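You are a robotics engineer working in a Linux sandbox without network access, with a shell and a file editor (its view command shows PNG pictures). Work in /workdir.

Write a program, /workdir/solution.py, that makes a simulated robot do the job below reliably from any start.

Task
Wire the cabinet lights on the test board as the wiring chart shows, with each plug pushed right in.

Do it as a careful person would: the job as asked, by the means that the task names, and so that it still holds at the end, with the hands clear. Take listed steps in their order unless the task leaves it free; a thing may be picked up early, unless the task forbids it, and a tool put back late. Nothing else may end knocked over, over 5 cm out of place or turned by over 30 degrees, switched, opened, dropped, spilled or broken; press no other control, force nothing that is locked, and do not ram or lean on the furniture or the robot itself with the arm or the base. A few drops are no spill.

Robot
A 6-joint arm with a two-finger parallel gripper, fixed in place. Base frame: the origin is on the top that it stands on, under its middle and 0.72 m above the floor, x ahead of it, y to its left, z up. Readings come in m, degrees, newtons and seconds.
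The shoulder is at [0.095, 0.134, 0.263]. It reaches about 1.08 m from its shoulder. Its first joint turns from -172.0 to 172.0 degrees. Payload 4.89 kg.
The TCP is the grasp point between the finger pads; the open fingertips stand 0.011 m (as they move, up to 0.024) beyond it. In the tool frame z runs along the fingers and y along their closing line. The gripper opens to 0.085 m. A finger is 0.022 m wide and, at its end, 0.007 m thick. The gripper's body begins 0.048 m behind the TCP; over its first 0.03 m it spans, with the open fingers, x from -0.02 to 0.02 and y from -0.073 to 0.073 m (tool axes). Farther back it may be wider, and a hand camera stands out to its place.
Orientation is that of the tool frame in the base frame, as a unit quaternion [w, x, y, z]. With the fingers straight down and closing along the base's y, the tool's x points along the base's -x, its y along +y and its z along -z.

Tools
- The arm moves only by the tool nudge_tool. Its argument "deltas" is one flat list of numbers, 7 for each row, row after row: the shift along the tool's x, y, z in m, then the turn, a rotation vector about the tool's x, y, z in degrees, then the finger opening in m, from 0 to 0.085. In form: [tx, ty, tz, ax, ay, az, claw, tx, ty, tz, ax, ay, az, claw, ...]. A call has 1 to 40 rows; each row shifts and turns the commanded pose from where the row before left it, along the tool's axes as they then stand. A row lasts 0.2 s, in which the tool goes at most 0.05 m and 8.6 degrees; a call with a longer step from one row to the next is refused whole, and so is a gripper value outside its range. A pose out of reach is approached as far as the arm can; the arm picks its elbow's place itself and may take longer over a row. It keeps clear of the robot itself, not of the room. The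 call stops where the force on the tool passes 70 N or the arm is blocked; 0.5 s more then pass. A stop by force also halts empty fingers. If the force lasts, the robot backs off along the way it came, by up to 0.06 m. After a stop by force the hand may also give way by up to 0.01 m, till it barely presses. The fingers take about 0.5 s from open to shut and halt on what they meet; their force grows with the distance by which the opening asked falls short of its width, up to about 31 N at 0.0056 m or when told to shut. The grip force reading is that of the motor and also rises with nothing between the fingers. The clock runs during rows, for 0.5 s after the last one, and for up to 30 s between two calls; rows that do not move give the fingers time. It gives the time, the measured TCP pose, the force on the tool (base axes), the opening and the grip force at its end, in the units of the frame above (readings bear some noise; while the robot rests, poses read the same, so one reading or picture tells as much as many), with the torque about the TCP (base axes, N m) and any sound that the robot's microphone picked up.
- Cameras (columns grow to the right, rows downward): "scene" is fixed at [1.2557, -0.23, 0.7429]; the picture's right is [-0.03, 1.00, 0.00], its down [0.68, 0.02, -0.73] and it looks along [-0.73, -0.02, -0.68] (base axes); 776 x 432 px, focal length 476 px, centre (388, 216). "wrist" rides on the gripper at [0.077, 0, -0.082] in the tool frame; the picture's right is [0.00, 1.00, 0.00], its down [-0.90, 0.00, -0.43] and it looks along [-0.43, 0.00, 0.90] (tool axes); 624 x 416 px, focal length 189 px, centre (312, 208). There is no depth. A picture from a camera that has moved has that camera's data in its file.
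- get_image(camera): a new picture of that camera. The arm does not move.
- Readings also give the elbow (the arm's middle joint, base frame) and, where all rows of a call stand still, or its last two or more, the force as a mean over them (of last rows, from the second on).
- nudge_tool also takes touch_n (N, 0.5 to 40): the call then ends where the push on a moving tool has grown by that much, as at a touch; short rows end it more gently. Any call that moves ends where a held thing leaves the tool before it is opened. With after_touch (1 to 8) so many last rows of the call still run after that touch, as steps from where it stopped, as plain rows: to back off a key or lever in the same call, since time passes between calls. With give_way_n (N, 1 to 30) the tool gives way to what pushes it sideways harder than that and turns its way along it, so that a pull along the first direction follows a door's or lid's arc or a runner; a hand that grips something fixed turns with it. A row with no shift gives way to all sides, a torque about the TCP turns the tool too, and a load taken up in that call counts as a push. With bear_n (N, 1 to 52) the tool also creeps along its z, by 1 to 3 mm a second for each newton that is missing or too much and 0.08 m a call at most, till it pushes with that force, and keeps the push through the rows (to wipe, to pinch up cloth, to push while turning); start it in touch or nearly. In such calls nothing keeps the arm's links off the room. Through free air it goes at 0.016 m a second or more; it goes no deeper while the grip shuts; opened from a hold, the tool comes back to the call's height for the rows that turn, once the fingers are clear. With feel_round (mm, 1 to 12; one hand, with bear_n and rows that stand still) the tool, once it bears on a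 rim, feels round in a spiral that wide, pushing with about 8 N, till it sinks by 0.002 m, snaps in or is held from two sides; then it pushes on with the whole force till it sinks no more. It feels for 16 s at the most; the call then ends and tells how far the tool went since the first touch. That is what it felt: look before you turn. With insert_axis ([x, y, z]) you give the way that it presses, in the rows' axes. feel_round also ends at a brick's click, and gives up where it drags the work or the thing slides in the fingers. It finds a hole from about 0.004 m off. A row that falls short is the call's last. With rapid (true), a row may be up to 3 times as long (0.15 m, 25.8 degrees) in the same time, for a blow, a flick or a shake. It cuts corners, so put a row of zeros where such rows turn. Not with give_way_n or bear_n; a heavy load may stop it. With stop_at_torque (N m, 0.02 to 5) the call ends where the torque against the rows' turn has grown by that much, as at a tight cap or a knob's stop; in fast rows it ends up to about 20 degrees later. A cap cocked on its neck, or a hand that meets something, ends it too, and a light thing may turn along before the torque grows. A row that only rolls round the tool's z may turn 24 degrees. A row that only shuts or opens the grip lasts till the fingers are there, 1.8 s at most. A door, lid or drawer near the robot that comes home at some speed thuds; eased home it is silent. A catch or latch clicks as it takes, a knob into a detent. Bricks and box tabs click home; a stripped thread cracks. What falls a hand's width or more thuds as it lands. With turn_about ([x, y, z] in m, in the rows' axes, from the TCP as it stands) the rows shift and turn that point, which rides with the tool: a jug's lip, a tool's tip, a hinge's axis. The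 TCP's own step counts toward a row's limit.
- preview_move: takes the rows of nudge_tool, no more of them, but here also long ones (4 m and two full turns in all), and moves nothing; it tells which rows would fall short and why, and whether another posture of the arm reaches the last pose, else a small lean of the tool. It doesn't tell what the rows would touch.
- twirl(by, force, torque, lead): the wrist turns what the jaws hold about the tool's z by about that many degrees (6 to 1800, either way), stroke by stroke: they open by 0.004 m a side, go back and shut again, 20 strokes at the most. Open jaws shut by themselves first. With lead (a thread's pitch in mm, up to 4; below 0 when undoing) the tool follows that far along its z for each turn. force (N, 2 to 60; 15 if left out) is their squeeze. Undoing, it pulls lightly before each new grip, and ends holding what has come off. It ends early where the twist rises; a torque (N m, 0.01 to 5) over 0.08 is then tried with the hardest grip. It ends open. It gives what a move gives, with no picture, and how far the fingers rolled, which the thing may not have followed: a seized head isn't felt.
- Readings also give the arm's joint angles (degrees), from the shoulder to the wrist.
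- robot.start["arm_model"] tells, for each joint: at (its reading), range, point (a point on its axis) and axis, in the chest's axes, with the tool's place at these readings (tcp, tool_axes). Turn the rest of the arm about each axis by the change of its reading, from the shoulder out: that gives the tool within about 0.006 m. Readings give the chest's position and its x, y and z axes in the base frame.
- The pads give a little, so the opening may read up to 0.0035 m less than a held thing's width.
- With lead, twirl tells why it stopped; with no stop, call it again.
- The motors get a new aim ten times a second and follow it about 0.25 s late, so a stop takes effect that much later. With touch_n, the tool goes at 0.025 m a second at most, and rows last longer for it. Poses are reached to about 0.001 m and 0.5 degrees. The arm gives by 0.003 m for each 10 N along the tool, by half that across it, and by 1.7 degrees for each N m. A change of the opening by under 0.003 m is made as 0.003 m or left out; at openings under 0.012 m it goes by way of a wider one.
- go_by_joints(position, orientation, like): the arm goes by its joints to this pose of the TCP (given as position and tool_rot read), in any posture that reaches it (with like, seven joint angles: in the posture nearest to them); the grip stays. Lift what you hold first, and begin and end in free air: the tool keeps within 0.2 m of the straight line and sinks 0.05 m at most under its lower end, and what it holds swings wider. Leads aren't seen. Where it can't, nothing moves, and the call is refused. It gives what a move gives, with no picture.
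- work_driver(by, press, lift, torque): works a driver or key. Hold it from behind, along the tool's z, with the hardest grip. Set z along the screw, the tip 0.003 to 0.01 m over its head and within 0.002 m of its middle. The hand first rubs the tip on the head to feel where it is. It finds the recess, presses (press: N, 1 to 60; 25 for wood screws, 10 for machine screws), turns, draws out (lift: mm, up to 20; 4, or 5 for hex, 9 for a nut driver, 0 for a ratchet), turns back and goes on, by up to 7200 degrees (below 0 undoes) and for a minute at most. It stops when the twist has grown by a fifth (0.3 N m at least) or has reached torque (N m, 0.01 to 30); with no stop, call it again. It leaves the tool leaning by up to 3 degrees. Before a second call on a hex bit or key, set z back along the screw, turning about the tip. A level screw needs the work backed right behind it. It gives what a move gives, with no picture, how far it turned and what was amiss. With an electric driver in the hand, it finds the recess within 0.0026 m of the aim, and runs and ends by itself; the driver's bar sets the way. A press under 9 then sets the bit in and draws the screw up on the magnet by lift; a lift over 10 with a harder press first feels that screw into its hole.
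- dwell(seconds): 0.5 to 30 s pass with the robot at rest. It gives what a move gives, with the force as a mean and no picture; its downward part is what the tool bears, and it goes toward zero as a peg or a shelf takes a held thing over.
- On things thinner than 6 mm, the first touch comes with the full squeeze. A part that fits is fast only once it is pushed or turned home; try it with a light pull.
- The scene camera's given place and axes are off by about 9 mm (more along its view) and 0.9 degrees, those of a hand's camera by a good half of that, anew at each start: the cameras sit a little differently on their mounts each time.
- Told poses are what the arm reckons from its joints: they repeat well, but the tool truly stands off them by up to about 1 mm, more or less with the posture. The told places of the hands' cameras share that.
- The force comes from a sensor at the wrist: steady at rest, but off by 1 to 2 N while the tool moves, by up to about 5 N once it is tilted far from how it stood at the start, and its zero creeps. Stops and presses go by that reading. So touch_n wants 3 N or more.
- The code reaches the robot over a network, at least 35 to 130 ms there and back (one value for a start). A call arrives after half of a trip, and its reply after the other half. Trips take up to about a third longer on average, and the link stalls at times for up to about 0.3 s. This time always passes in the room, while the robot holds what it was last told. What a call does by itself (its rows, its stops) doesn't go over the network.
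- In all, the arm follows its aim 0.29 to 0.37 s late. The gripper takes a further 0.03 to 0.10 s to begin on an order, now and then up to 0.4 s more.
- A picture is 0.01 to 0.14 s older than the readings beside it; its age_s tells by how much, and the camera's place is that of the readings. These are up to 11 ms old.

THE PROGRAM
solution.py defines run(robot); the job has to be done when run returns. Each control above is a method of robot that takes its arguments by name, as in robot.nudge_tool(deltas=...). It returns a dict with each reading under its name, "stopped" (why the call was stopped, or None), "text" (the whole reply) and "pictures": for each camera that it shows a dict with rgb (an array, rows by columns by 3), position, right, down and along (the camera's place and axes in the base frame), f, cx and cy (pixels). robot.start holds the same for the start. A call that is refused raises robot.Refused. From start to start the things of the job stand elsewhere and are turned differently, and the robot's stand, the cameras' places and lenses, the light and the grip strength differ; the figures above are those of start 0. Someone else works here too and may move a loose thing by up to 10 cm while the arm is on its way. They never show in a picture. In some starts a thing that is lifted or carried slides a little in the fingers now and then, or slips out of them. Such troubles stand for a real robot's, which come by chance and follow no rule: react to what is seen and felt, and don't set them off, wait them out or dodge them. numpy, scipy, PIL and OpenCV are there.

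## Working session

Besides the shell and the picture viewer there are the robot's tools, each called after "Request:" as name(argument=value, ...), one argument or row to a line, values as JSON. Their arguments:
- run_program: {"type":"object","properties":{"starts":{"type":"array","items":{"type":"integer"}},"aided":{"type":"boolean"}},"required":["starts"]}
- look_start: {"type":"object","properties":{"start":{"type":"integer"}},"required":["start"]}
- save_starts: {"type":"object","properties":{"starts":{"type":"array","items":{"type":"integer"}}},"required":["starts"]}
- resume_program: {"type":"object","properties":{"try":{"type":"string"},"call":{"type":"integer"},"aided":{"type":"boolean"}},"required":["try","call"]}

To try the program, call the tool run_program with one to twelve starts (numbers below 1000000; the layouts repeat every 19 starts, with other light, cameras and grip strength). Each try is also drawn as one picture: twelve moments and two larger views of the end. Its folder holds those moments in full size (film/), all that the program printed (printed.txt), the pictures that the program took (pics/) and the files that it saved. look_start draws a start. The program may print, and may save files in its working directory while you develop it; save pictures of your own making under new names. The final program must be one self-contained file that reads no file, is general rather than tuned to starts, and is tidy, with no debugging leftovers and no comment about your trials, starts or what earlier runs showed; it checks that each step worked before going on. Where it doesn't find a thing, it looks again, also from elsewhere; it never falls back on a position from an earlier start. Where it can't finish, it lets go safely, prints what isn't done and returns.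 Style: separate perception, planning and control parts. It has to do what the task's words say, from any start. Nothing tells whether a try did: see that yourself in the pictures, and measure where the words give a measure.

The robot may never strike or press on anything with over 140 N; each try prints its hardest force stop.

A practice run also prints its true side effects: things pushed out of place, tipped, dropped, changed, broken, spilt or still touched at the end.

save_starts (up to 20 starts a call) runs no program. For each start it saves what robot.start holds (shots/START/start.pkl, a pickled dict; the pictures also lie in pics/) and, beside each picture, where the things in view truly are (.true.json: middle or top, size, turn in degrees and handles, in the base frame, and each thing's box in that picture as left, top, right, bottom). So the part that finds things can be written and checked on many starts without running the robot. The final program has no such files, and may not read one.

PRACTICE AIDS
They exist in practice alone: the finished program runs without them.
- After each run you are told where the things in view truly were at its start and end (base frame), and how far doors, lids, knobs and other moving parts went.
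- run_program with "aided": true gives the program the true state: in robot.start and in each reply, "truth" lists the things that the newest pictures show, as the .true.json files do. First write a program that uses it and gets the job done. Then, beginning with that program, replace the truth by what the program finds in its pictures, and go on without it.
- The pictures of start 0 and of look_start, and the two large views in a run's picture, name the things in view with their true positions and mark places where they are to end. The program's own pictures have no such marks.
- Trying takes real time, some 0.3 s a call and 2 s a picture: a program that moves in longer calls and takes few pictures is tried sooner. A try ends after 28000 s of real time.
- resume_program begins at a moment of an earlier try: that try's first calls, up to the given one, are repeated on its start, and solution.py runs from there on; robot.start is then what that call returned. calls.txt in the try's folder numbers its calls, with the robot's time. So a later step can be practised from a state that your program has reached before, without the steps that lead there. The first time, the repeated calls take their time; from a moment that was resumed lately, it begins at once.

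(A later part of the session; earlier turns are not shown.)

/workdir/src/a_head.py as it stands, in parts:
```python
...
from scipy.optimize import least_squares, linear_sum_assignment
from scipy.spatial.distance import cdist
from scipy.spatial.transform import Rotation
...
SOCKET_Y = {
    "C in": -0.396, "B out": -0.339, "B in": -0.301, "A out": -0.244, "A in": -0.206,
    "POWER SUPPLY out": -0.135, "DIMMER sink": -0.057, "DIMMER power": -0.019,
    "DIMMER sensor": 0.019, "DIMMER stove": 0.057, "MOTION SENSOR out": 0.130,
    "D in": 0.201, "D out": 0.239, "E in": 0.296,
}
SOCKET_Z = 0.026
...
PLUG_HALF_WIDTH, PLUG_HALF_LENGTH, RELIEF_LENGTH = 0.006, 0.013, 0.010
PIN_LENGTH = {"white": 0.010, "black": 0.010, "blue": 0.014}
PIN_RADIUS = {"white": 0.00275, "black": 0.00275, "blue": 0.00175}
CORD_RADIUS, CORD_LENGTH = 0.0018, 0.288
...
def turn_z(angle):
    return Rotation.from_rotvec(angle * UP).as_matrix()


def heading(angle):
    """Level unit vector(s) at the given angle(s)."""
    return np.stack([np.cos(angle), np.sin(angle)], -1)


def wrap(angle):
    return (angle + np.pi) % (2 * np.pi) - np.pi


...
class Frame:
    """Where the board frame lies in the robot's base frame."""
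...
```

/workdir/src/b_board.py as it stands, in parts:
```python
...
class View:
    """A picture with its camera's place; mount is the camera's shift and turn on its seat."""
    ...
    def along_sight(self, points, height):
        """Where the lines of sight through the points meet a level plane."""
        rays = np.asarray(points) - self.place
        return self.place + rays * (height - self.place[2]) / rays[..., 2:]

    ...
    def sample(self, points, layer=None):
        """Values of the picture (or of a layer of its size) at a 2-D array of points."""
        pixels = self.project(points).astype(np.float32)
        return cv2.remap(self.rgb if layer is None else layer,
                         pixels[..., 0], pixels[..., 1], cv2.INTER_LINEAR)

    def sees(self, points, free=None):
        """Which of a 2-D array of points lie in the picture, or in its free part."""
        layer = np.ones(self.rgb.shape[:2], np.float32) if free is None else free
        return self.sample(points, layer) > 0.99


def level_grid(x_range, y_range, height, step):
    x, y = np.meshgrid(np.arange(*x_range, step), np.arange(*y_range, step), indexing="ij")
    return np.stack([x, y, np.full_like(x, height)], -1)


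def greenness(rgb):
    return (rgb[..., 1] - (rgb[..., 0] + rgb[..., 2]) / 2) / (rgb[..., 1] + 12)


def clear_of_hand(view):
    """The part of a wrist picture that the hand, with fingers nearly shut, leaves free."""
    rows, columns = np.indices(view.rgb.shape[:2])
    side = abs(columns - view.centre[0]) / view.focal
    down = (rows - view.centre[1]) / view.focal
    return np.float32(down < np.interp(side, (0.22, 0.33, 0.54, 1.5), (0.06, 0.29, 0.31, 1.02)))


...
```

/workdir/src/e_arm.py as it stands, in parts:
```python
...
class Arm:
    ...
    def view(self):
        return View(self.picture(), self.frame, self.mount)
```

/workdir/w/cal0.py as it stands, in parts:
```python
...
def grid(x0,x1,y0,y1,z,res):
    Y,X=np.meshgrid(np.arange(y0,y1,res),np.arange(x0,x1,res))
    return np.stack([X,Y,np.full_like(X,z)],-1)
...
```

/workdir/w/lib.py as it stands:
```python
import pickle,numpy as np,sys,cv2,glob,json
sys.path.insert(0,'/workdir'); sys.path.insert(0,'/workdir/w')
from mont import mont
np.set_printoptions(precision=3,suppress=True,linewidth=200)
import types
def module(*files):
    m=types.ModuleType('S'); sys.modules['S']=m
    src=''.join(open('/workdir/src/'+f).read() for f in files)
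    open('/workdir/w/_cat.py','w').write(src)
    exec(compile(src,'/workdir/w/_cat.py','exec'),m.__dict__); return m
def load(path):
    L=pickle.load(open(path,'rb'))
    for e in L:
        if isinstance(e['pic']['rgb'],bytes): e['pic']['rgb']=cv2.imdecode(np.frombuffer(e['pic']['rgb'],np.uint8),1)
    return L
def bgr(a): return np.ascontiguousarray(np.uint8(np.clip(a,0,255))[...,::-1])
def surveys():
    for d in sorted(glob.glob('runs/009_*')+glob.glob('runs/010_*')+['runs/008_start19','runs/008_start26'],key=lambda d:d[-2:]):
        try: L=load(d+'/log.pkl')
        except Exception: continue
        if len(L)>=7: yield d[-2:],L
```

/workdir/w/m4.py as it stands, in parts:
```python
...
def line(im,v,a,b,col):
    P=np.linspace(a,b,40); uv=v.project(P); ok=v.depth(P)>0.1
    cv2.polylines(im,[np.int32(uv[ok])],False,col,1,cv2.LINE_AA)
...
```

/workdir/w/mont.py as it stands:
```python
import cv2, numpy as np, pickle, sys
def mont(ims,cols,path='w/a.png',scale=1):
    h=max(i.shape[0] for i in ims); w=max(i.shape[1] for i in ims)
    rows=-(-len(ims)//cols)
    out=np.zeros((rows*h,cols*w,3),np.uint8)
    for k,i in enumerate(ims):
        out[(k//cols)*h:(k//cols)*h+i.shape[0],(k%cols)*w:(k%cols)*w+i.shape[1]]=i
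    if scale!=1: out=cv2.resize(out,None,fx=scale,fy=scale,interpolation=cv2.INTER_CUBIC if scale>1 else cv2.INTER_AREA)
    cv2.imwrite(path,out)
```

View /workdir/w/a.png

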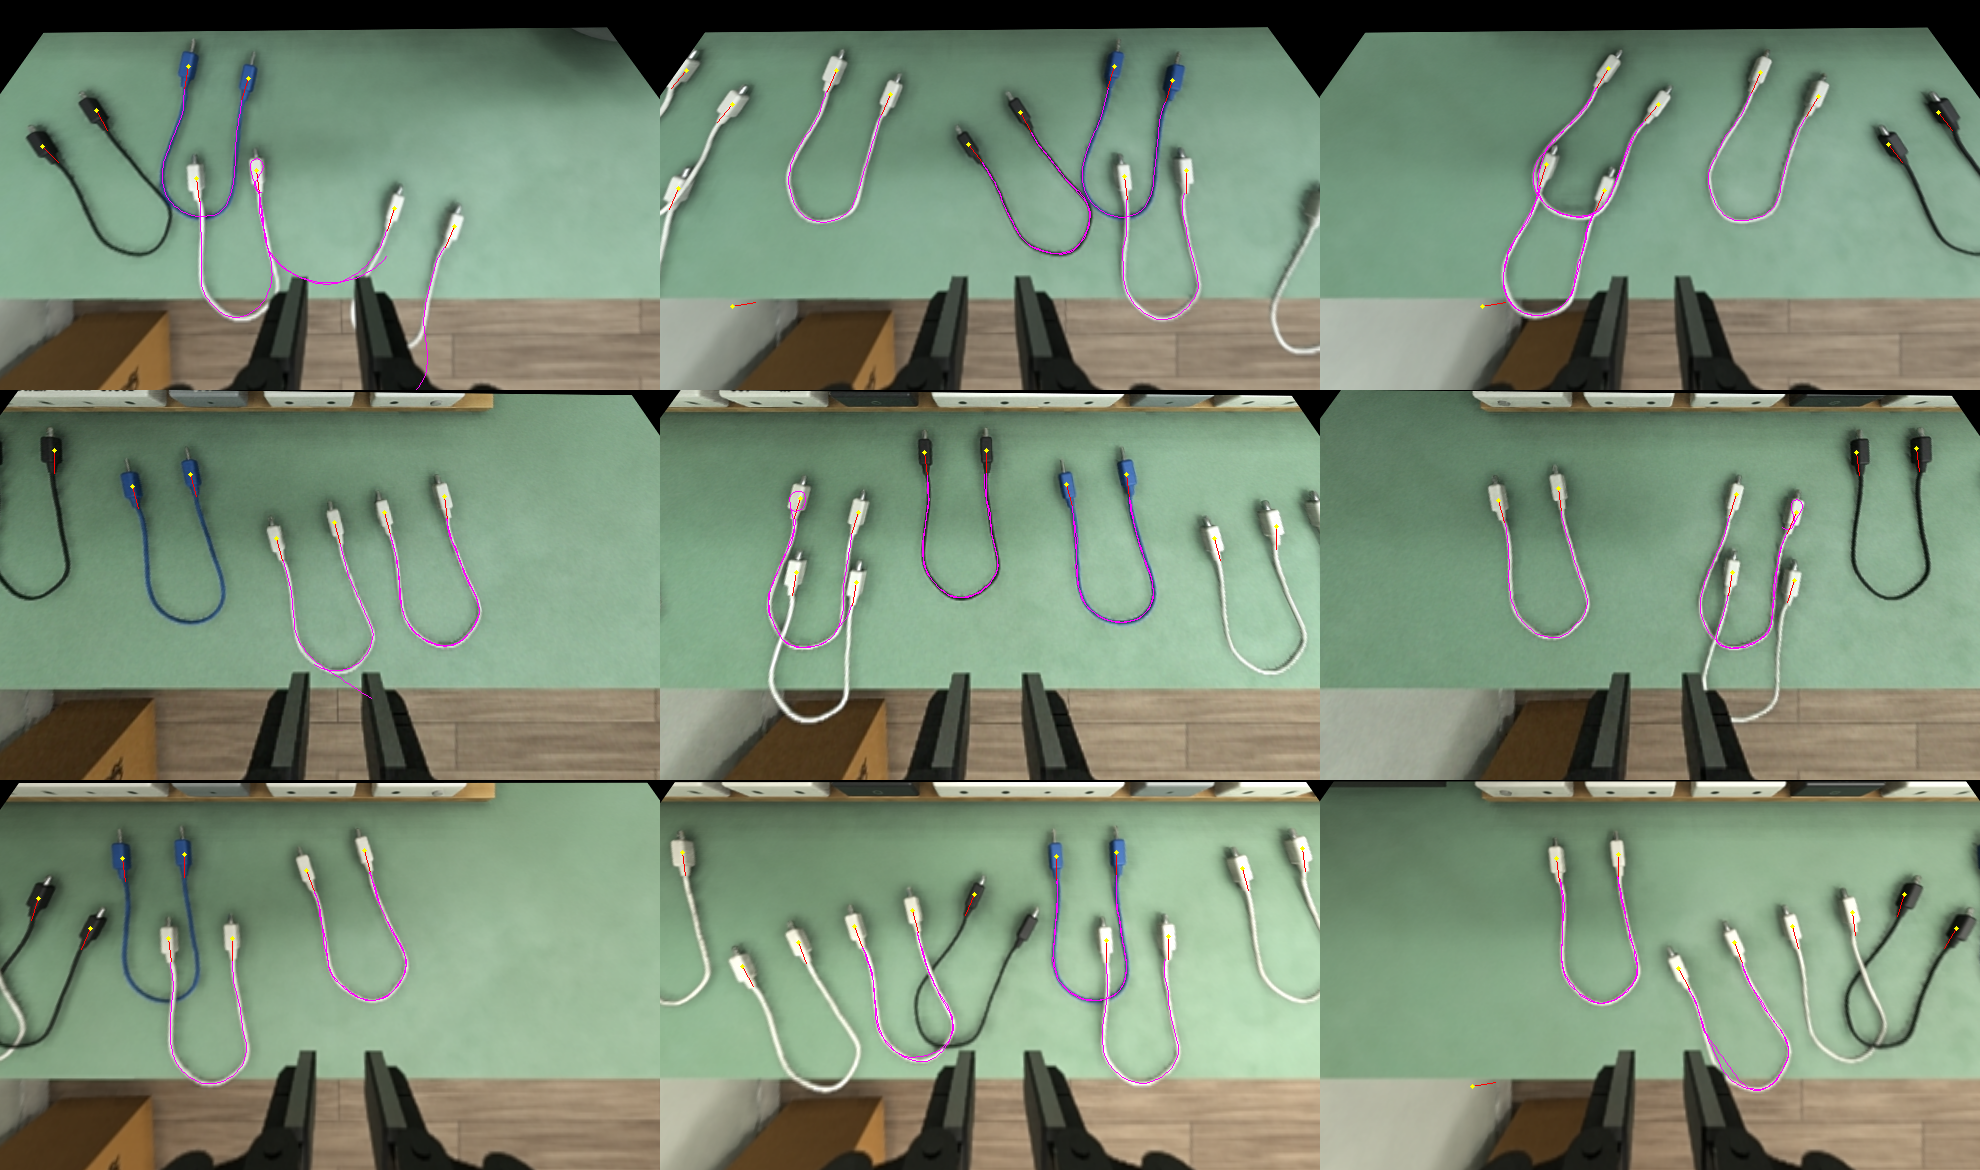

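```bash
cd /workdir && cat > src/c_leads.py <<'E'


# ======================================================================================
# Perception: plugs and cords
# ======================================================================================

@dataclass(eq=False)
class Plug:
    """The middle of a plug's body; its cord leaves toward yaw, rising by pitch."""
    colour: str
    place: np.ndarray
    yaw: float = 0.0
    pitch: float = 0.0
    socket: Optional[str] = None
    trace: Optional["Trace"] = None

    @classmethod
    def seated(cls, colour, socket):
        return cls(colour, np.array([PLUG_HALF_LENGTH, SOCKET_Y[socket], SOCKET_Z]), socket=socket)

    @property
    def axes(self):
        return Rotation.from_euler("ZY", (self.yaw, -self.pitch)).as_matrix()

    def at(self, points):
        """Board places of points given toward the plug's cord, across it and upward."""
        return self.place + np.asarray(points) @ self.axes.T

    def local(self, places):
        """How far places on the table lie toward the plug's cord and across it."""
        return (places[..., :2] - self.place[:2]) @ turn_z(self.yaw)[:2, :2]

    def distance(self, other):
        return np.linalg.norm((self.place - other.place)[:2])

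    @property
    def tail(self):
        return self.at((PLUG_HALF_LENGTH + RELIEF_LENGTH, 0.0, 0.0))


@dataclass(eq=False)
class Trace:
    """Courses that the first half of a plug's cord may take, with each one's last state."""
    courses: list
    states: np.ndarray
    costs: np.ndarray


@dataclass(eq=False)
class Lead:
    """Two plugs and the course of the cord from the first to the second."""
    plugs: tuple
    cord: np.ndarray
    cost: float
    certainty: float = 0.0

    def seen_from(self, plug):
        """The other plug, and the cord's course toward it."""
        return (self.plugs[1], self.cord) if plug is self.plugs[0] else (self.plugs[0], self.cord[::-1])


def ramp(values, low, high):
    """0 at low, 1 at high, level beyond."""
    return np.clip((values - low) / (high - low), 0.0, 1.0)


def patch(along, across, step=0.002):
    """Points that cover a range along a plug and, on both its sides, a range across it."""
    half = level_grid((along[0], along[1] + 1e-6), (across[0], across[1] + 1e-6), 0.0, step)
    return np.concatenate([half, half * (1, -1, 1)]).reshape(-1, 3)


class TopView:
    """A wrist picture laid flat on the table, with layers that tell what lies where."""

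    def __init__(self, view, middle, reach, step):
        self.view, self.step = view, step
        self.grid = level_grid((max(middle[0] - reach, -0.02), min(middle[0] + reach, 0.37)),
                               (middle[1] - reach, middle[1] + reach), CORD_RADIUS, step)
        self.known = np.float32(view.sees(self.grid, clear_of_hand(view)) & (self.grid[..., 0] > 0.004))
        rgb = view.sample(self.grid)
        ground = np.float32(cv2.medianBlur(np.uint8(rgb), 2 * int(0.022 / step) + 1))
        rgb = cv2.GaussianBlur(rgb, (0, 0), 0.0005 / step)
        red, green, blue = np.moveaxis((rgb + 4) / (ground + 4), -1, 0)
        self.table = cv2.erode(ramp(greenness(ground), 0.05, 0.08), self.disc(0.003))
        self.grey = ramp(greenness(rgb) / np.maximum(greenness(ground), 0.05), 0.8, 0.4) * self.table
        bluish, bright = ramp(blue / red, 1.3, 1.9), ramp(np.minimum(red, blue), 1.05, 1.35)
        white = np.maximum(bright, 0.7 * self.grey * ramp(green, 0.6, 0.8))
        black = np.maximum(ramp(green, 0.65, 0.35), self.grey * ramp(green, 0.8, 0.6))
        black = cv2.morphologyEx(black, cv2.MORPH_CLOSE, self.disc(0.001))
        self.layers = {"white": white * (1 - bluish) * self.known,
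                       "black": black * (1 - bluish) * self.known, "blue": bluish * self.known}

    def disc(self, radius):
        return cv2.getStructuringElement(cv2.MORPH_ELLIPSE, (2 * round(radius / self.step) + 1,) * 2)

    def flat(self, points):
        """Where points appear on the table."""
        return self.view.along_sight(points, CORD_RADIUS)[..., :2]

    def read(self, layer, places, outside=0.0):
        """A layer's values at places on the table."""
        cells = np.moveaxis((places - self.grid[0, 0, :2]) / self.step, -1, 0)
        return ndimage.map_coordinates(layer, cells, order=1, cval=outside)


PLUG_SURROUNDS = (
    (0.5, patch((0.014, 0.022), (0.001, 0.001))),
    (0.2, patch((0.024, 0.030), (0.0, 0.0))),
    (-0.3, patch((0.020, 0.028), (0.007, 0.009))),
    (-0.4, patch((-0.023, -0.019), (0.004, 0.008))),
    (-0.2, patch((-0.032, -0.026), (0.001, 0.003))),
)


def find_plugs(top):
    """The plugs that lie on the table in a top view, the clearest first."""
    yaws = np.radians(np.arange(0, 360, 7.5))
    turns = np.array([turn_z(yaw).T for yaw in yaws])
    every = (slice(None, None, round(0.002 / top.step)),) * 2
    hits = []
    for colour, layer in top.layers.items():
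        core = cv2.erode(layer, top.disc(0.004)) * top.table
        places = top.view.along_sight(top.grid[every][core[every] > 0.4], PLUG_HALF_WIDTH)

        def cover(values, points):
            return top.read(values, top.flat(places[:, None, None] + points @ turns)).mean(-1)

        body = cover(ramp(core, 0.2, 0.7), patch((-0.008, 0.008), (0.001, 0.001)))
        score = body + sum(weight * cover(layer, points) for weight, points in PLUG_SURROUNDS)
        hits += [(row.max(), Plug(colour, place, wrap(yaws[row.argmax()])))
                 for place, row in zip(places, score * (body > 0.55)) if row.max() > 0.9]
    plugs = []
    for score, plug in sorted(hits, key=lambda hit: -hit[0]):
        if not any((abs(other.local(plug.place)) < (0.026, 0.010)).all() for other in plugs):
            plugs.append(plug)
            #DBG plug.score = score
    return plugs


def outline_distance(plug, camera, places):
    """How far outside a plug's outline (below 0: inside) a camera sees the places."""
    eye, rays = (camera - plug.place) @ plug.axes, (places - camera) @ plug.axes

    def box(height, start, end, half_width, taper=0.0, rounding=0.0015):
        along, across = (eye[:2] + rays[:, :2] * (height - eye[2]) / rays[:, 2:]).T
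        over = np.stack([abs(along - (start + end) / 2) - (end - start) / 2,
                         abs(across) - half_width + taper * (along - start)]) + rounding
        return np.hypot(*np.maximum(over, 0)) + np.minimum(over.max(0), 0) - rounding

    end, shoulder = PLUG_HALF_LENGTH, PLUG_HALF_WIDTH - 0.001
    return np.minimum.reduce([
        box(shoulder, -end, end, PLUG_HALF_WIDTH), box(-shoulder, -end, end, PLUG_HALF_WIDTH),
        box(0.0, end - 0.002, end + RELIEF_LENGTH + 0.003, 0.0042, taper=0.15),
        box(0.0, -end - PIN_LENGTH[plug.colour], 0.0, PIN_RADIUS[plug.colour])])


def fit_plug(tops, guess):
    """The plug's pose that best explains its outline in the views, and the misfit left."""
    def posed(values):
        return Plug(guess.colour, values[:3], values[3], values[4])

    samples = []
    for top in tops:
        near = abs(guess.local(top.grid - top.view.along_sight(guess.place, CORD_RADIUS) + guess.place))
        near = (near < (0.036, 0.016)).all(-1) & (top.known > 0)
        samples.append((top, top.grid[near], np.maximum(top.layers[guess.colour], top.grey)[near]))

    def errors(values):
        parts = []
        for top, places, solid in samples:
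            distance = outline_distance(posed(values), top.view.place, places)
            error = 0.5 - 0.5 * np.tanh((distance - values[5]) / 0.0008) - solid
            parts.append(error * np.where(solid > 0.5, 0.7, 1.0))
        return np.concatenate(parts + [(values[[2, 4, 5]] - (PLUG_HALF_WIDTH, 0, 0)) / (0.002, 0.1, 0.0003)])

    fit = least_squares(errors, [*guess.place, guess.yaw, guess.pitch, 0.0],
                        x_scale=(0.001, 0.001, 0.001, 0.05, 0.05, 0.001), max_nfev=30)
    plug = posed(fit.x)
    gaps = np.concatenate([1 - solid[outline_distance(plug, top.view.place, places) < 0]
                           for top, places, solid in samples] + [[1.0]])
    #DBG plug.swell = fit.x[5]
    return plug, gaps.mean()


def cord_toll(top, colour, plugs):
    """What it costs a cord of this colour to pass each place of a top view."""
    own = top.layers[colour].copy()
    hidden = np.maximum.reduce([1 - top.known] + [0.9 * layer for layer in top.layers.values()])
    for plug in plugs:
        corners = top.flat(plug.at([(u, v, 0) for u, v in PLUG_OUTLINE]))
        cv2.fillPoly(own, [np.int32((corners - top.grid[0, 0, :2])[:, ::-1] / top.step)], 0.0)
    toll = 3.0 * np.minimum(ramp(own, 0.7, 0.0), 1 - 0.85 * hidden)
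    return toll + 0.3 * (1 - cv2.GaussianBlur(own, (0, 0), 0.001 / top.step))


def trace_cord(top, plug, toll):
    """Follows the first half of a plug's cord by a beam search that favours smooth courses."""
    stride, beam = 0.004, 700
    bends = np.radians([-12, -6, -3, 0, 3, 6, 12])
    side, turn = (a.ravel() for a in np.meshgrid(np.linspace(-3, 3, 7), np.linspace(-3, 3, 7)))
    places = top.flat(plug.tail) + 0.001 * side[:, None] * heading(plug.yaw + np.pi / 2)
    angles, curves, costs = plug.yaw + 0.12 * turn, 0 * turn, 0.1 * (side ** 2 + turn ** 2)
    courses, fronts = np.float32(places[:, None]), []
    for length in np.arange(stride, CORD_LENGTH / 2 + 0.018, stride):
        parent, change = np.repeat(np.arange(len(costs)), len(bends)), np.tile(bends, len(costs))
        curves = curves[parent] + change
        angles = angles[parent] + curves
        move = stride * heading(angles - curves / 2)
        places = places[parent] + move
        costs = costs[parent] + 2.0 * curves ** 2 + 25.0 * change ** 2
        costs += (top.read(toll, places, 0.8) + top.read(toll, places - move / 2, 0.8)) / 2
        order = np.argsort(costs)
        cells = np.round(np.c_[places / 0.002, angles / 0.13])[order] @ (4e6, 2e3, 1)
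        keep = order[np.sort(np.unique(cells, return_index=True)[1])[:beam]]
        places, angles, curves, costs = places[keep], angles[keep], curves[keep], costs[keep]
        courses = np.concatenate([courses[parent[keep]], np.float32(places[:, None])], 1)
        if length > CORD_LENGTH / 2 - 0.026:
            surplus = np.full(len(keep), length - CORD_LENGTH / 2)
            fronts.append((courses, np.c_[places / 0.003, heading(angles) / 0.3, surplus / 0.009], costs))
    courses, states, costs = zip(*fronts)
    return Trace([course for front in courses for course in front], np.concatenate(states), np.concatenate(costs))


def join(first, second):
    """The cheapest lead of the right length whose halves start at these plugs, or None."""
    a, b = first.trace, second.trace
    if first.colour != second.colour or first.distance(second) > CORD_LENGTH + 0.05:
        return None
    tree = cKDTree(np.c_[b.states * (1, 1, -1, -1, -1), np.sqrt(b.costs)])
    gap, partner = tree.query(np.c_[a.states, 0 * a.costs], distance_upper_bound=np.sqrt(2 * UNPAIRED))
    costs = gap ** 2 + a.costs
    best = costs.argmin()
    if costs[best] > 2 * UNPAIRED:
        return None
    return Lead((first, second), np.concatenate([a.courses[best], b.courses[partner[best]][-2::-1]]), costs[best])


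def pair_up(plugs, known_pairs):
    """The leads that explain the plugs best, each with its lead over the best rival reading."""
    leads = {pair: lead for pair in itertools.combinations(plugs, 2) if (lead := join(*pair))}
    for pair, lead in leads.items():
        lead.cost -= 5.0 * any(all(min(plug.distance(old) for plug in pair) < 0.02 for old in known)
                               for known in known_pairs)

    def readings(rest):
        if not rest:
            yield 0.0, ()
            return
        yield from ((cost + UNPAIRED, chosen) for cost, chosen in readings(rest[1:]))
        for mate in rest[1:]:
            if lead := leads.get((rest[0], mate)):
                for cost, chosen in readings([plug for plug in rest[1:] if plug is not mate]):
                    yield cost + lead.cost, (lead, *chosen)

    best = []
    for colour in PIN_LENGTH:
        ranked = sorted(readings([plug for plug in plugs if plug.colour == colour]), key=lambda r: r[0])
        for lead in ranked[0][1]:
            lead.certainty = next(cost for cost, chosen in ranked if lead not in chosen) - ranked[0][0]
            best.append(lead)
    return best


class Bench:
    """What is known of the plugs and leads, kept up to date from pictures taken above them."""

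    FIELD = 0.21

    def __init__(self):
        self.plugs, self.leads = [], []

    @property
    def loose(self):
        return [plug for plug in self.plugs if not plug.socket]

    @property
    def seated(self):
        return {plug.socket: plug for plug in self.plugs if plug.socket}

    def lead_of(self, plug):
        return next((lead for lead in self.leads if plug in lead.plugs), None)

    def update(self, view):
        """Replaces what was known of the strip of the table under a camera."""
        def aside(plug):
            return abs(plug.place[1] - view.place[1])

        top = TopView(view, view.place, 0.36, 0.001)
        seated = [plug for plug in self.seated.values() if aside(plug) < self.FIELD or not plug.trace]
        found = [plug for plug in find_plugs(top) if aside(plug) < self.FIELD + 0.01
                 and not any(np.linalg.norm(top.flat(plug.place) - top.flat(other.place)) < 0.016
                             for other in self.seated.values())]
        kept = [old for old in self.loose
                if aside(old) > self.FIELD and all(old.distance(plug) > 0.012 for plug in found)]
        tolls = {colour: cord_toll(top, colour, found + seated) for colour in top.layers}
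        for plug in found + seated:
            plug.trace = trace_cord(top, plug, tolls[plug.colour])
        self.plugs = list(self.seated.values()) + kept + found
        self.leads = pair_up(self.plugs, [lead.plugs for lead in self.leads])
        #DBG self.top = top
E
python3 - <<'E'
s=open('/workdir/src/a_head.py').read()
s=s.replace("from scipy.spatial.distance","from scipy.spatial import cKDTree\nfrom scipy.spatial.distance")
s=s.replace("\nUP = ","PLUG_OUTLINE = ((-0.013, -0.007), (-0.013, 0.007), (0.013, 0.007), (0.013, -0.007))\nUNPAIRED = 40.0\n\nUP = ")
open('/workdir/src/a_head.py','w').write(s)
s=open('/workdir/w/lib.py').read()
s=s.replace("for f in files)\n","for f in files).replace('#DBG ','')\n")
s+='''
COL=[(0,0,255),(255,0,255),(0,160,255),(255,128,0),(0,120,0),(128,0,128),(0,255,255),(255,255,0)]
def draw(top,plugs,leads):
    im=bgr(top.view.sample(top.grid))
    px=lambda q:tuple(int(round(v)) for v in ((q-top.grid[0,0,:2])/top.step)[::-1])
    for k,l in enumerate(leads):
        cv2.polylines(im,[np.array([px(q) for q in l.cord])],False,COL[k%8],1)
        cv2.putText(im,'%.0f/%.0f'%(l.cost,l.certainty),px(l.cord[len(l.cord)//2]+(0.012,-0.02)),0,0.4,COL[k%8],1)
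    for p in plugs:
        cv2.line(im,px(top.flat(p.place)),px(top.flat(p.tail)),(0,0,255),1); cv2.circle(im,px(top.flat(p.place)),2,(0,200,0) if p.socket else (0,200,255),-1)
    return im
'''
open('/workdir/w/lib.py','w').write(s)
E
cat > w/t6.py <<'E'
from lib import *
import time
S=module('a_head.py','b_board.py','c_leads.py')
ims=[]
for n,L in surveys():
    B=S.Bench(); t=time.time(); tops=[]
    for e in L[4:7]:
        B.update(S.View(e['pic'],S.Frame(*e['frame']),e['mount'])); tops.append(B.top)
    if n in sys.argv[1:]: ims+=[draw(top,B.plugs,B.leads) for top in tops]
    print(n,len(B.plugs),'min %.2f'%min(p.score for p in B.plugs),'maxY %.3f'%max(p.place[1] for p in B.plugs),' '.join('%s%.0f/%.0f(%.0f)'%(l.plugs[0].colour[2],l.cost,l.certainty,1000*l.plugs[0].distance(l.plugs[1])) for l in B.leads),round(time.time()-t,2))
if ims: mont(ims,3,scale=0.9)
E
python3 w/t6.py 27 29
```

```text
19 15 min 1.11 maxY 0.342 i35/45(62) i6/74(61) i13/5(61) i5/75(62) i7/35(62) a14/66(59) u12/68(59) 2.87
20 15 min 0.98 maxY 0.368 i15/65(61) i20/60(60) i12/68(61) i33/29(60) i8/72(59) a15/65(61) u19/61(61) 2.68
22 15 min 0.94 maxY 0.357 i3/77(57) i28/52(61) i23/57(33) i5/75(61) i5/75(57) a12/68(60) u37/43(61) 3.13
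23 15 min 0.96 maxY 0.342 i4/38(61) i34/38(61) i15/65(60) i8/72(61) i13/67(61) a19/61(60) u16/64(58) 2.58
24 15 min 0.99 maxY 0.343 i2/78(56) i8/72(62) i20/2(60) i20/2(59) i9/71(61) a67/13(63) 3.26
25 14 min 1.45 maxY 0.350 i8/72(61) i23/57(59) i7/73(60) i7/54(61) i21/54(61) a10/70(63) u10/70(60) 2.84
26 15 min 1.02 maxY 0.364 i8/72(61) i5/75(61) i4/76(61) i12/68(59) i5/75(62) a21/59(62) u31/49(62) 2.63
27 14 min 1.45 maxY 0.325 i35/45(61) i12/68(63) i10/39(61) i27/53(59) i7/39(62) a19/61(60) u14/66(60) 3.43
28 15 min 0.91 maxY 0.330 i5/75(61) i4/76(56) i7/73(58) i7/73(61) i8/72(61) a20/60(61) u28/52(60) 2.99
29 14 min 1.35 maxY 0.363 i2/43(60) i21/43(55) i27/0(126) i18/0(125) i5/75(61) a27/53(60) u45/35(61) 3.08
31 15 min 0.95 maxY 0.270 i8/72(60) i10/70(61) i7/73(61) i12/68(61) i21/59(61) a38/42(60) u31/49(59) 2.99
32 14 min 1.48 maxY 0.399 i13/67(57) i5/75(63) i6/74(60) i27/53(60) i6/74(61) a6/74(62) u7/73(61) 2.71
33 15 min 0.98 maxY 0.361 i13/67(60) i5/75(56) i12/68(61) i10/70(59) i5/75(62) a24/56(60) u7/73(60) 2.74
35 15 min 0.94 maxY 0.338 i6/74(61) i19/61(57) i9/71(59) i18/62(72) i6/74(62) a17/63(61) u8/72(61) 2.84
37 14 min 1.35 maxY 0.369 i7/73(61) i11/69(55) i7/73(59) i8/72(67) i15/65(61) a15/65(60) u26/54(60) 2.39
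40 14 min 1.31 maxY 0.337 i4/76(61) i10/70(56) i24/56(59) i6/74(61) i6/74(62) a7/73(58) u13/67(59) 2.42
```

View /workdir/w/a.png

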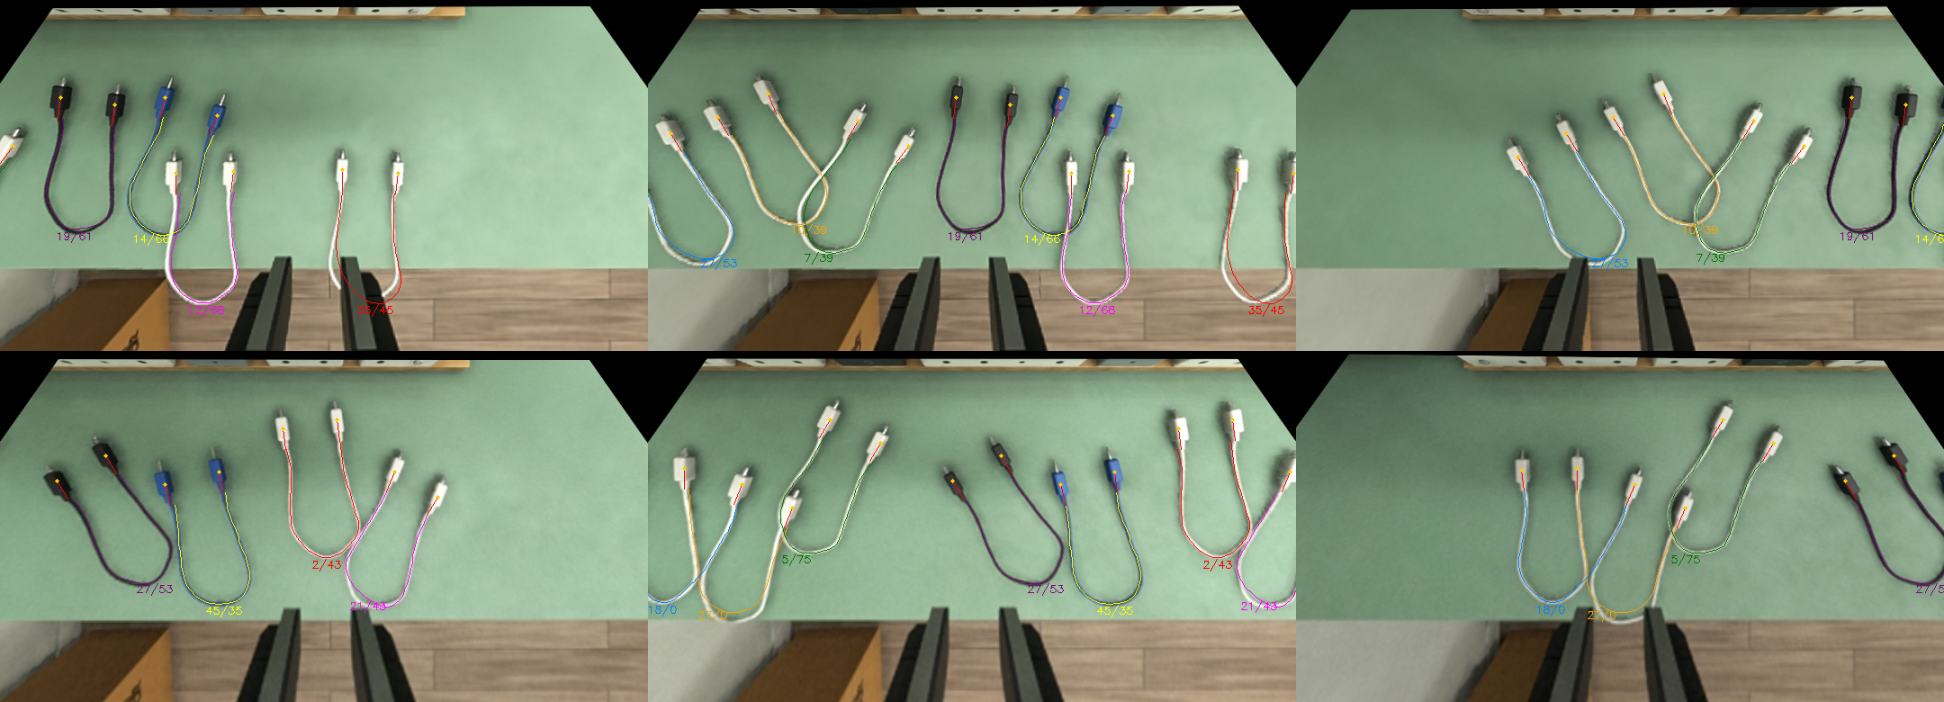

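```bash
cd /workdir && cat > w/t7.py <<'E'
from lib import *
S=module('a_head.py','b_board.py','c_leads.py')
ims=[]
for n,L in surveys():
    if n not in sys.argv[1:]: continue
    B=S.Bench()
    for e in L[4:6]: B.update(S.View(e['pic'],S.Frame(*e['frame']),e['mount']))
    top=B.top
    print([(p.colour,p.place.round(3)) for p in B.plugs if p.score<1.2])
    ims+=[draw(top,B.plugs,B.leads),np.uint8(255*np.stack([top.layers[c] for c in ('blue','white','black')],-1))]
mont(ims,2)
E
python3 w/t7.py 24 31
```

```text
[('black', array([ 0.11 , -0.024,  0.006]))]
[]
```

View /workdir/w/a.png

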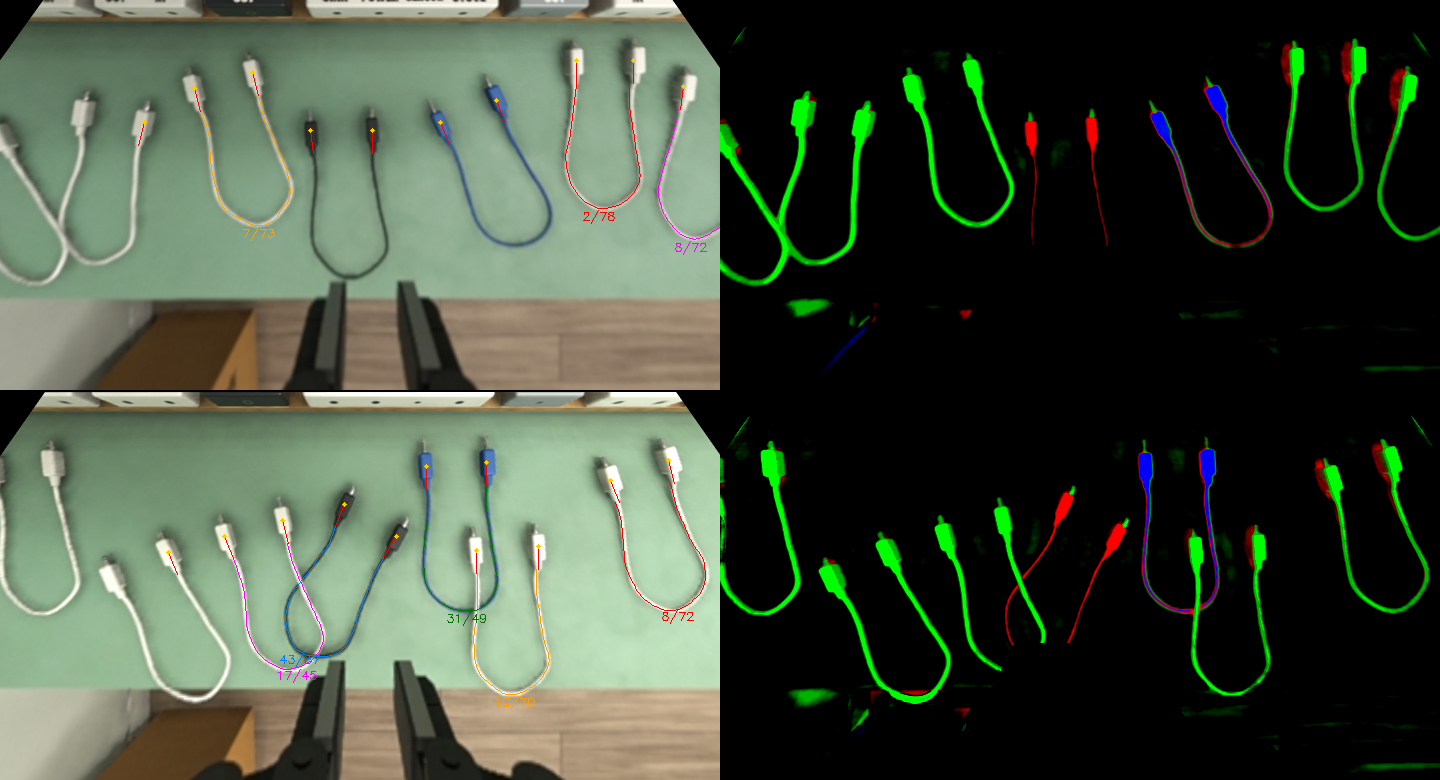

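```bash
cd /workdir && python3 - <<'E'
s=open('src/c_leads.py').read()
a=s.index("        bluish, bright = "); b=s.index("    def disc(")
s=s[:a]+'''        white = np.maximum(ramp(np.minimum(red, blue), 1.05, 1.35), 0.7 * self.grey * ramp(green, 0.6, 0.8))
        black = np.maximum(ramp(green, 0.7, 0.4), self.grey * ramp(green, 0.8, 0.6))
        black = cv2.morphologyEx(black, cv2.MORPH_CLOSE, self.disc(0.001))
        self.bodies = self._by_colour(white, black, ramp(blue / red, 1.25, 1.75))
        self.cords = self._by_colour(white, ramp(green, 0.88, 0.6), ramp(blue / red, 1.08, 1.4))

    def _by_colour(self, white, black, blue):
        return {"white": white * (1 - blue) * self.known, "black": black * (1 - blue) * self.known,
                "blue": blue * self.known}

'''+s[b:]
s=s.replace("""    for colour, layer in top.layers.items():
        core = cv2.erode(layer, top.disc(0.004)) * top.table""","""    for colour, layer in top.bodies.items():
        core = cv2.erode(layer, top.disc(0.004)) * top.table""")
s=s.replace("score = body + sum(weight * cover(layer, points) for weight, points in PLUG_SURROUNDS)","""score = body + sum(weight * cover(top.cords[colour] if weight > 0 else layer, points)
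                           for weight, points in PLUG_SURROUNDS)""")
s=s.replace("top.layers[guess.colour]","top.bodies[guess.colour]").replace("own = top.layers[colour].copy()","own = top.cords[colour].copy()").replace("for layer in top.layers.values()","for layer in top.bodies.values()").replace("for colour in top.layers}","for colour in top.cords}")
s=s.replace("""        lead.cost -= 5.0""","""        lead.cost += pair[0].distance(pair[1]) / 0.025
        lead.cost -= 5.0""")
open('src/c_leads.py','w').write(s)
s=open('w/t6.py').read()
s=s.replace("'min %.2f'%min(p.score for p in B.plugs)","[(p.colour,p.place.round(3).tolist(),round(p.score,2)) for p in B.plugs if p.score<1.25]")
open('w/t6.py','w').write(s)
E
python3 w/t6.py
```

```text
19 15 [('white', [0.283, -0.463, 0.006], np.float32(1.11))] maxY 0.342 i38/42(62) i11/69(61) i15/21(61) i8/72(62) i16/38(62) a5/75(60) u4/76(59) 2.75
20 15 [('white', [0.283, -0.476, 0.006], np.float32(0.98))] maxY 0.368 i17/63(61) i22/58(60) i15/65(61) i38/42(60) i10/70(59) a11/69(60) u14/66(62) 2.58
22 15 [('white', [0.283, -0.477, 0.006], np.float32(0.94))] maxY 0.357 i6/74(57) i30/50(61) i24/56(33) i7/73(61) i7/73(57) a4/76(60) u3/77(60) 3.12
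23 15 [('white', [0.283, -0.478, 0.006], np.float32(0.96))] maxY 0.342 i7/44(61) i37/43(61) i17/63(60) i11/69(61) i16/64(61) a12/68(59) u5/75(58) 2.68
24 15 [('white', [0.283, -0.482, 0.006], np.float32(0.99))] maxY 0.343 i5/75(56) i10/70(62) i22/8(60) i22/8(59) i11/69(61) a10/70(65) u6/74(61) 3.22
25 14 [] maxY 0.350 i10/70(61) i26/54(59) i9/71(60) i10/51(61) i27/51(61) a4/76(59) u2/78(60) 2.77
26 15 [('white', [0.283, -0.471, 0.006], np.float32(1.02))] maxY 0.364 i11/69(61) i8/72(61) i7/73(61) i14/65(59) i16/64(62) a8/72(60) u9/71(62) 2.62
27 14 [] maxY 0.325 i37/43(61) i30/50(63) i12/47(61) i29/51(59) i10/47(62) a14/66(60) u5/75(60) 2.44
28 15 [('white', [0.281, -0.474, 0.006], np.float32(0.91))] maxY 0.330 i7/73(61) i6/74(56) i9/71(58) i10/70(61) i10/70(61) a9/71(59) u12/68(62) 2.85
29 14 [] maxY 0.363 i4/49(60) i23/49(55) i20/5(61) i7/73(61) i30/5(61) a12/68(60) u3/77(61) 2.95
31 15 [('white', [0.283, -0.476, 0.006], np.float32(0.95))] maxY 0.270 i10/70(60) i14/66(61) i10/70(61) i14/66(61) i24/56(61) a17/63(60) u7/73(59) 3.41
32 14 [] maxY 0.399 i28/52(57) i8/72(63) i9/71(60) i29/51(60) i9/71(61) a4/76(63) u3/77(61) 2.69
33 15 [('white', [0.283, -0.474, 0.006], np.float32(0.98))] maxY 0.361 i15/65(60) i8/72(56) i14/66(61) i12/68(59) i7/73(62) a21/59(60) u3/77(61) 2.55
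35 15 [('white', [0.283, -0.481, 0.006], np.float32(0.94))] maxY 0.338 i8/72(61) i31/49(57) i11/69(59) i21/59(72) i9/71(62) a11/69(59) u2/78(61) 2.87
37 14 [] maxY 0.369 i9/71(61) i13/67(55) i10/70(59) i10/70(67) i18/62(61) a8/72(61) u2/78(61) 2.43
40 14 [] maxY 0.337 i7/73(61) i13/67(56) i26/54(59) i8/72(61) i8/72(62) a3/77(59) u7/73(59) 2.52
```

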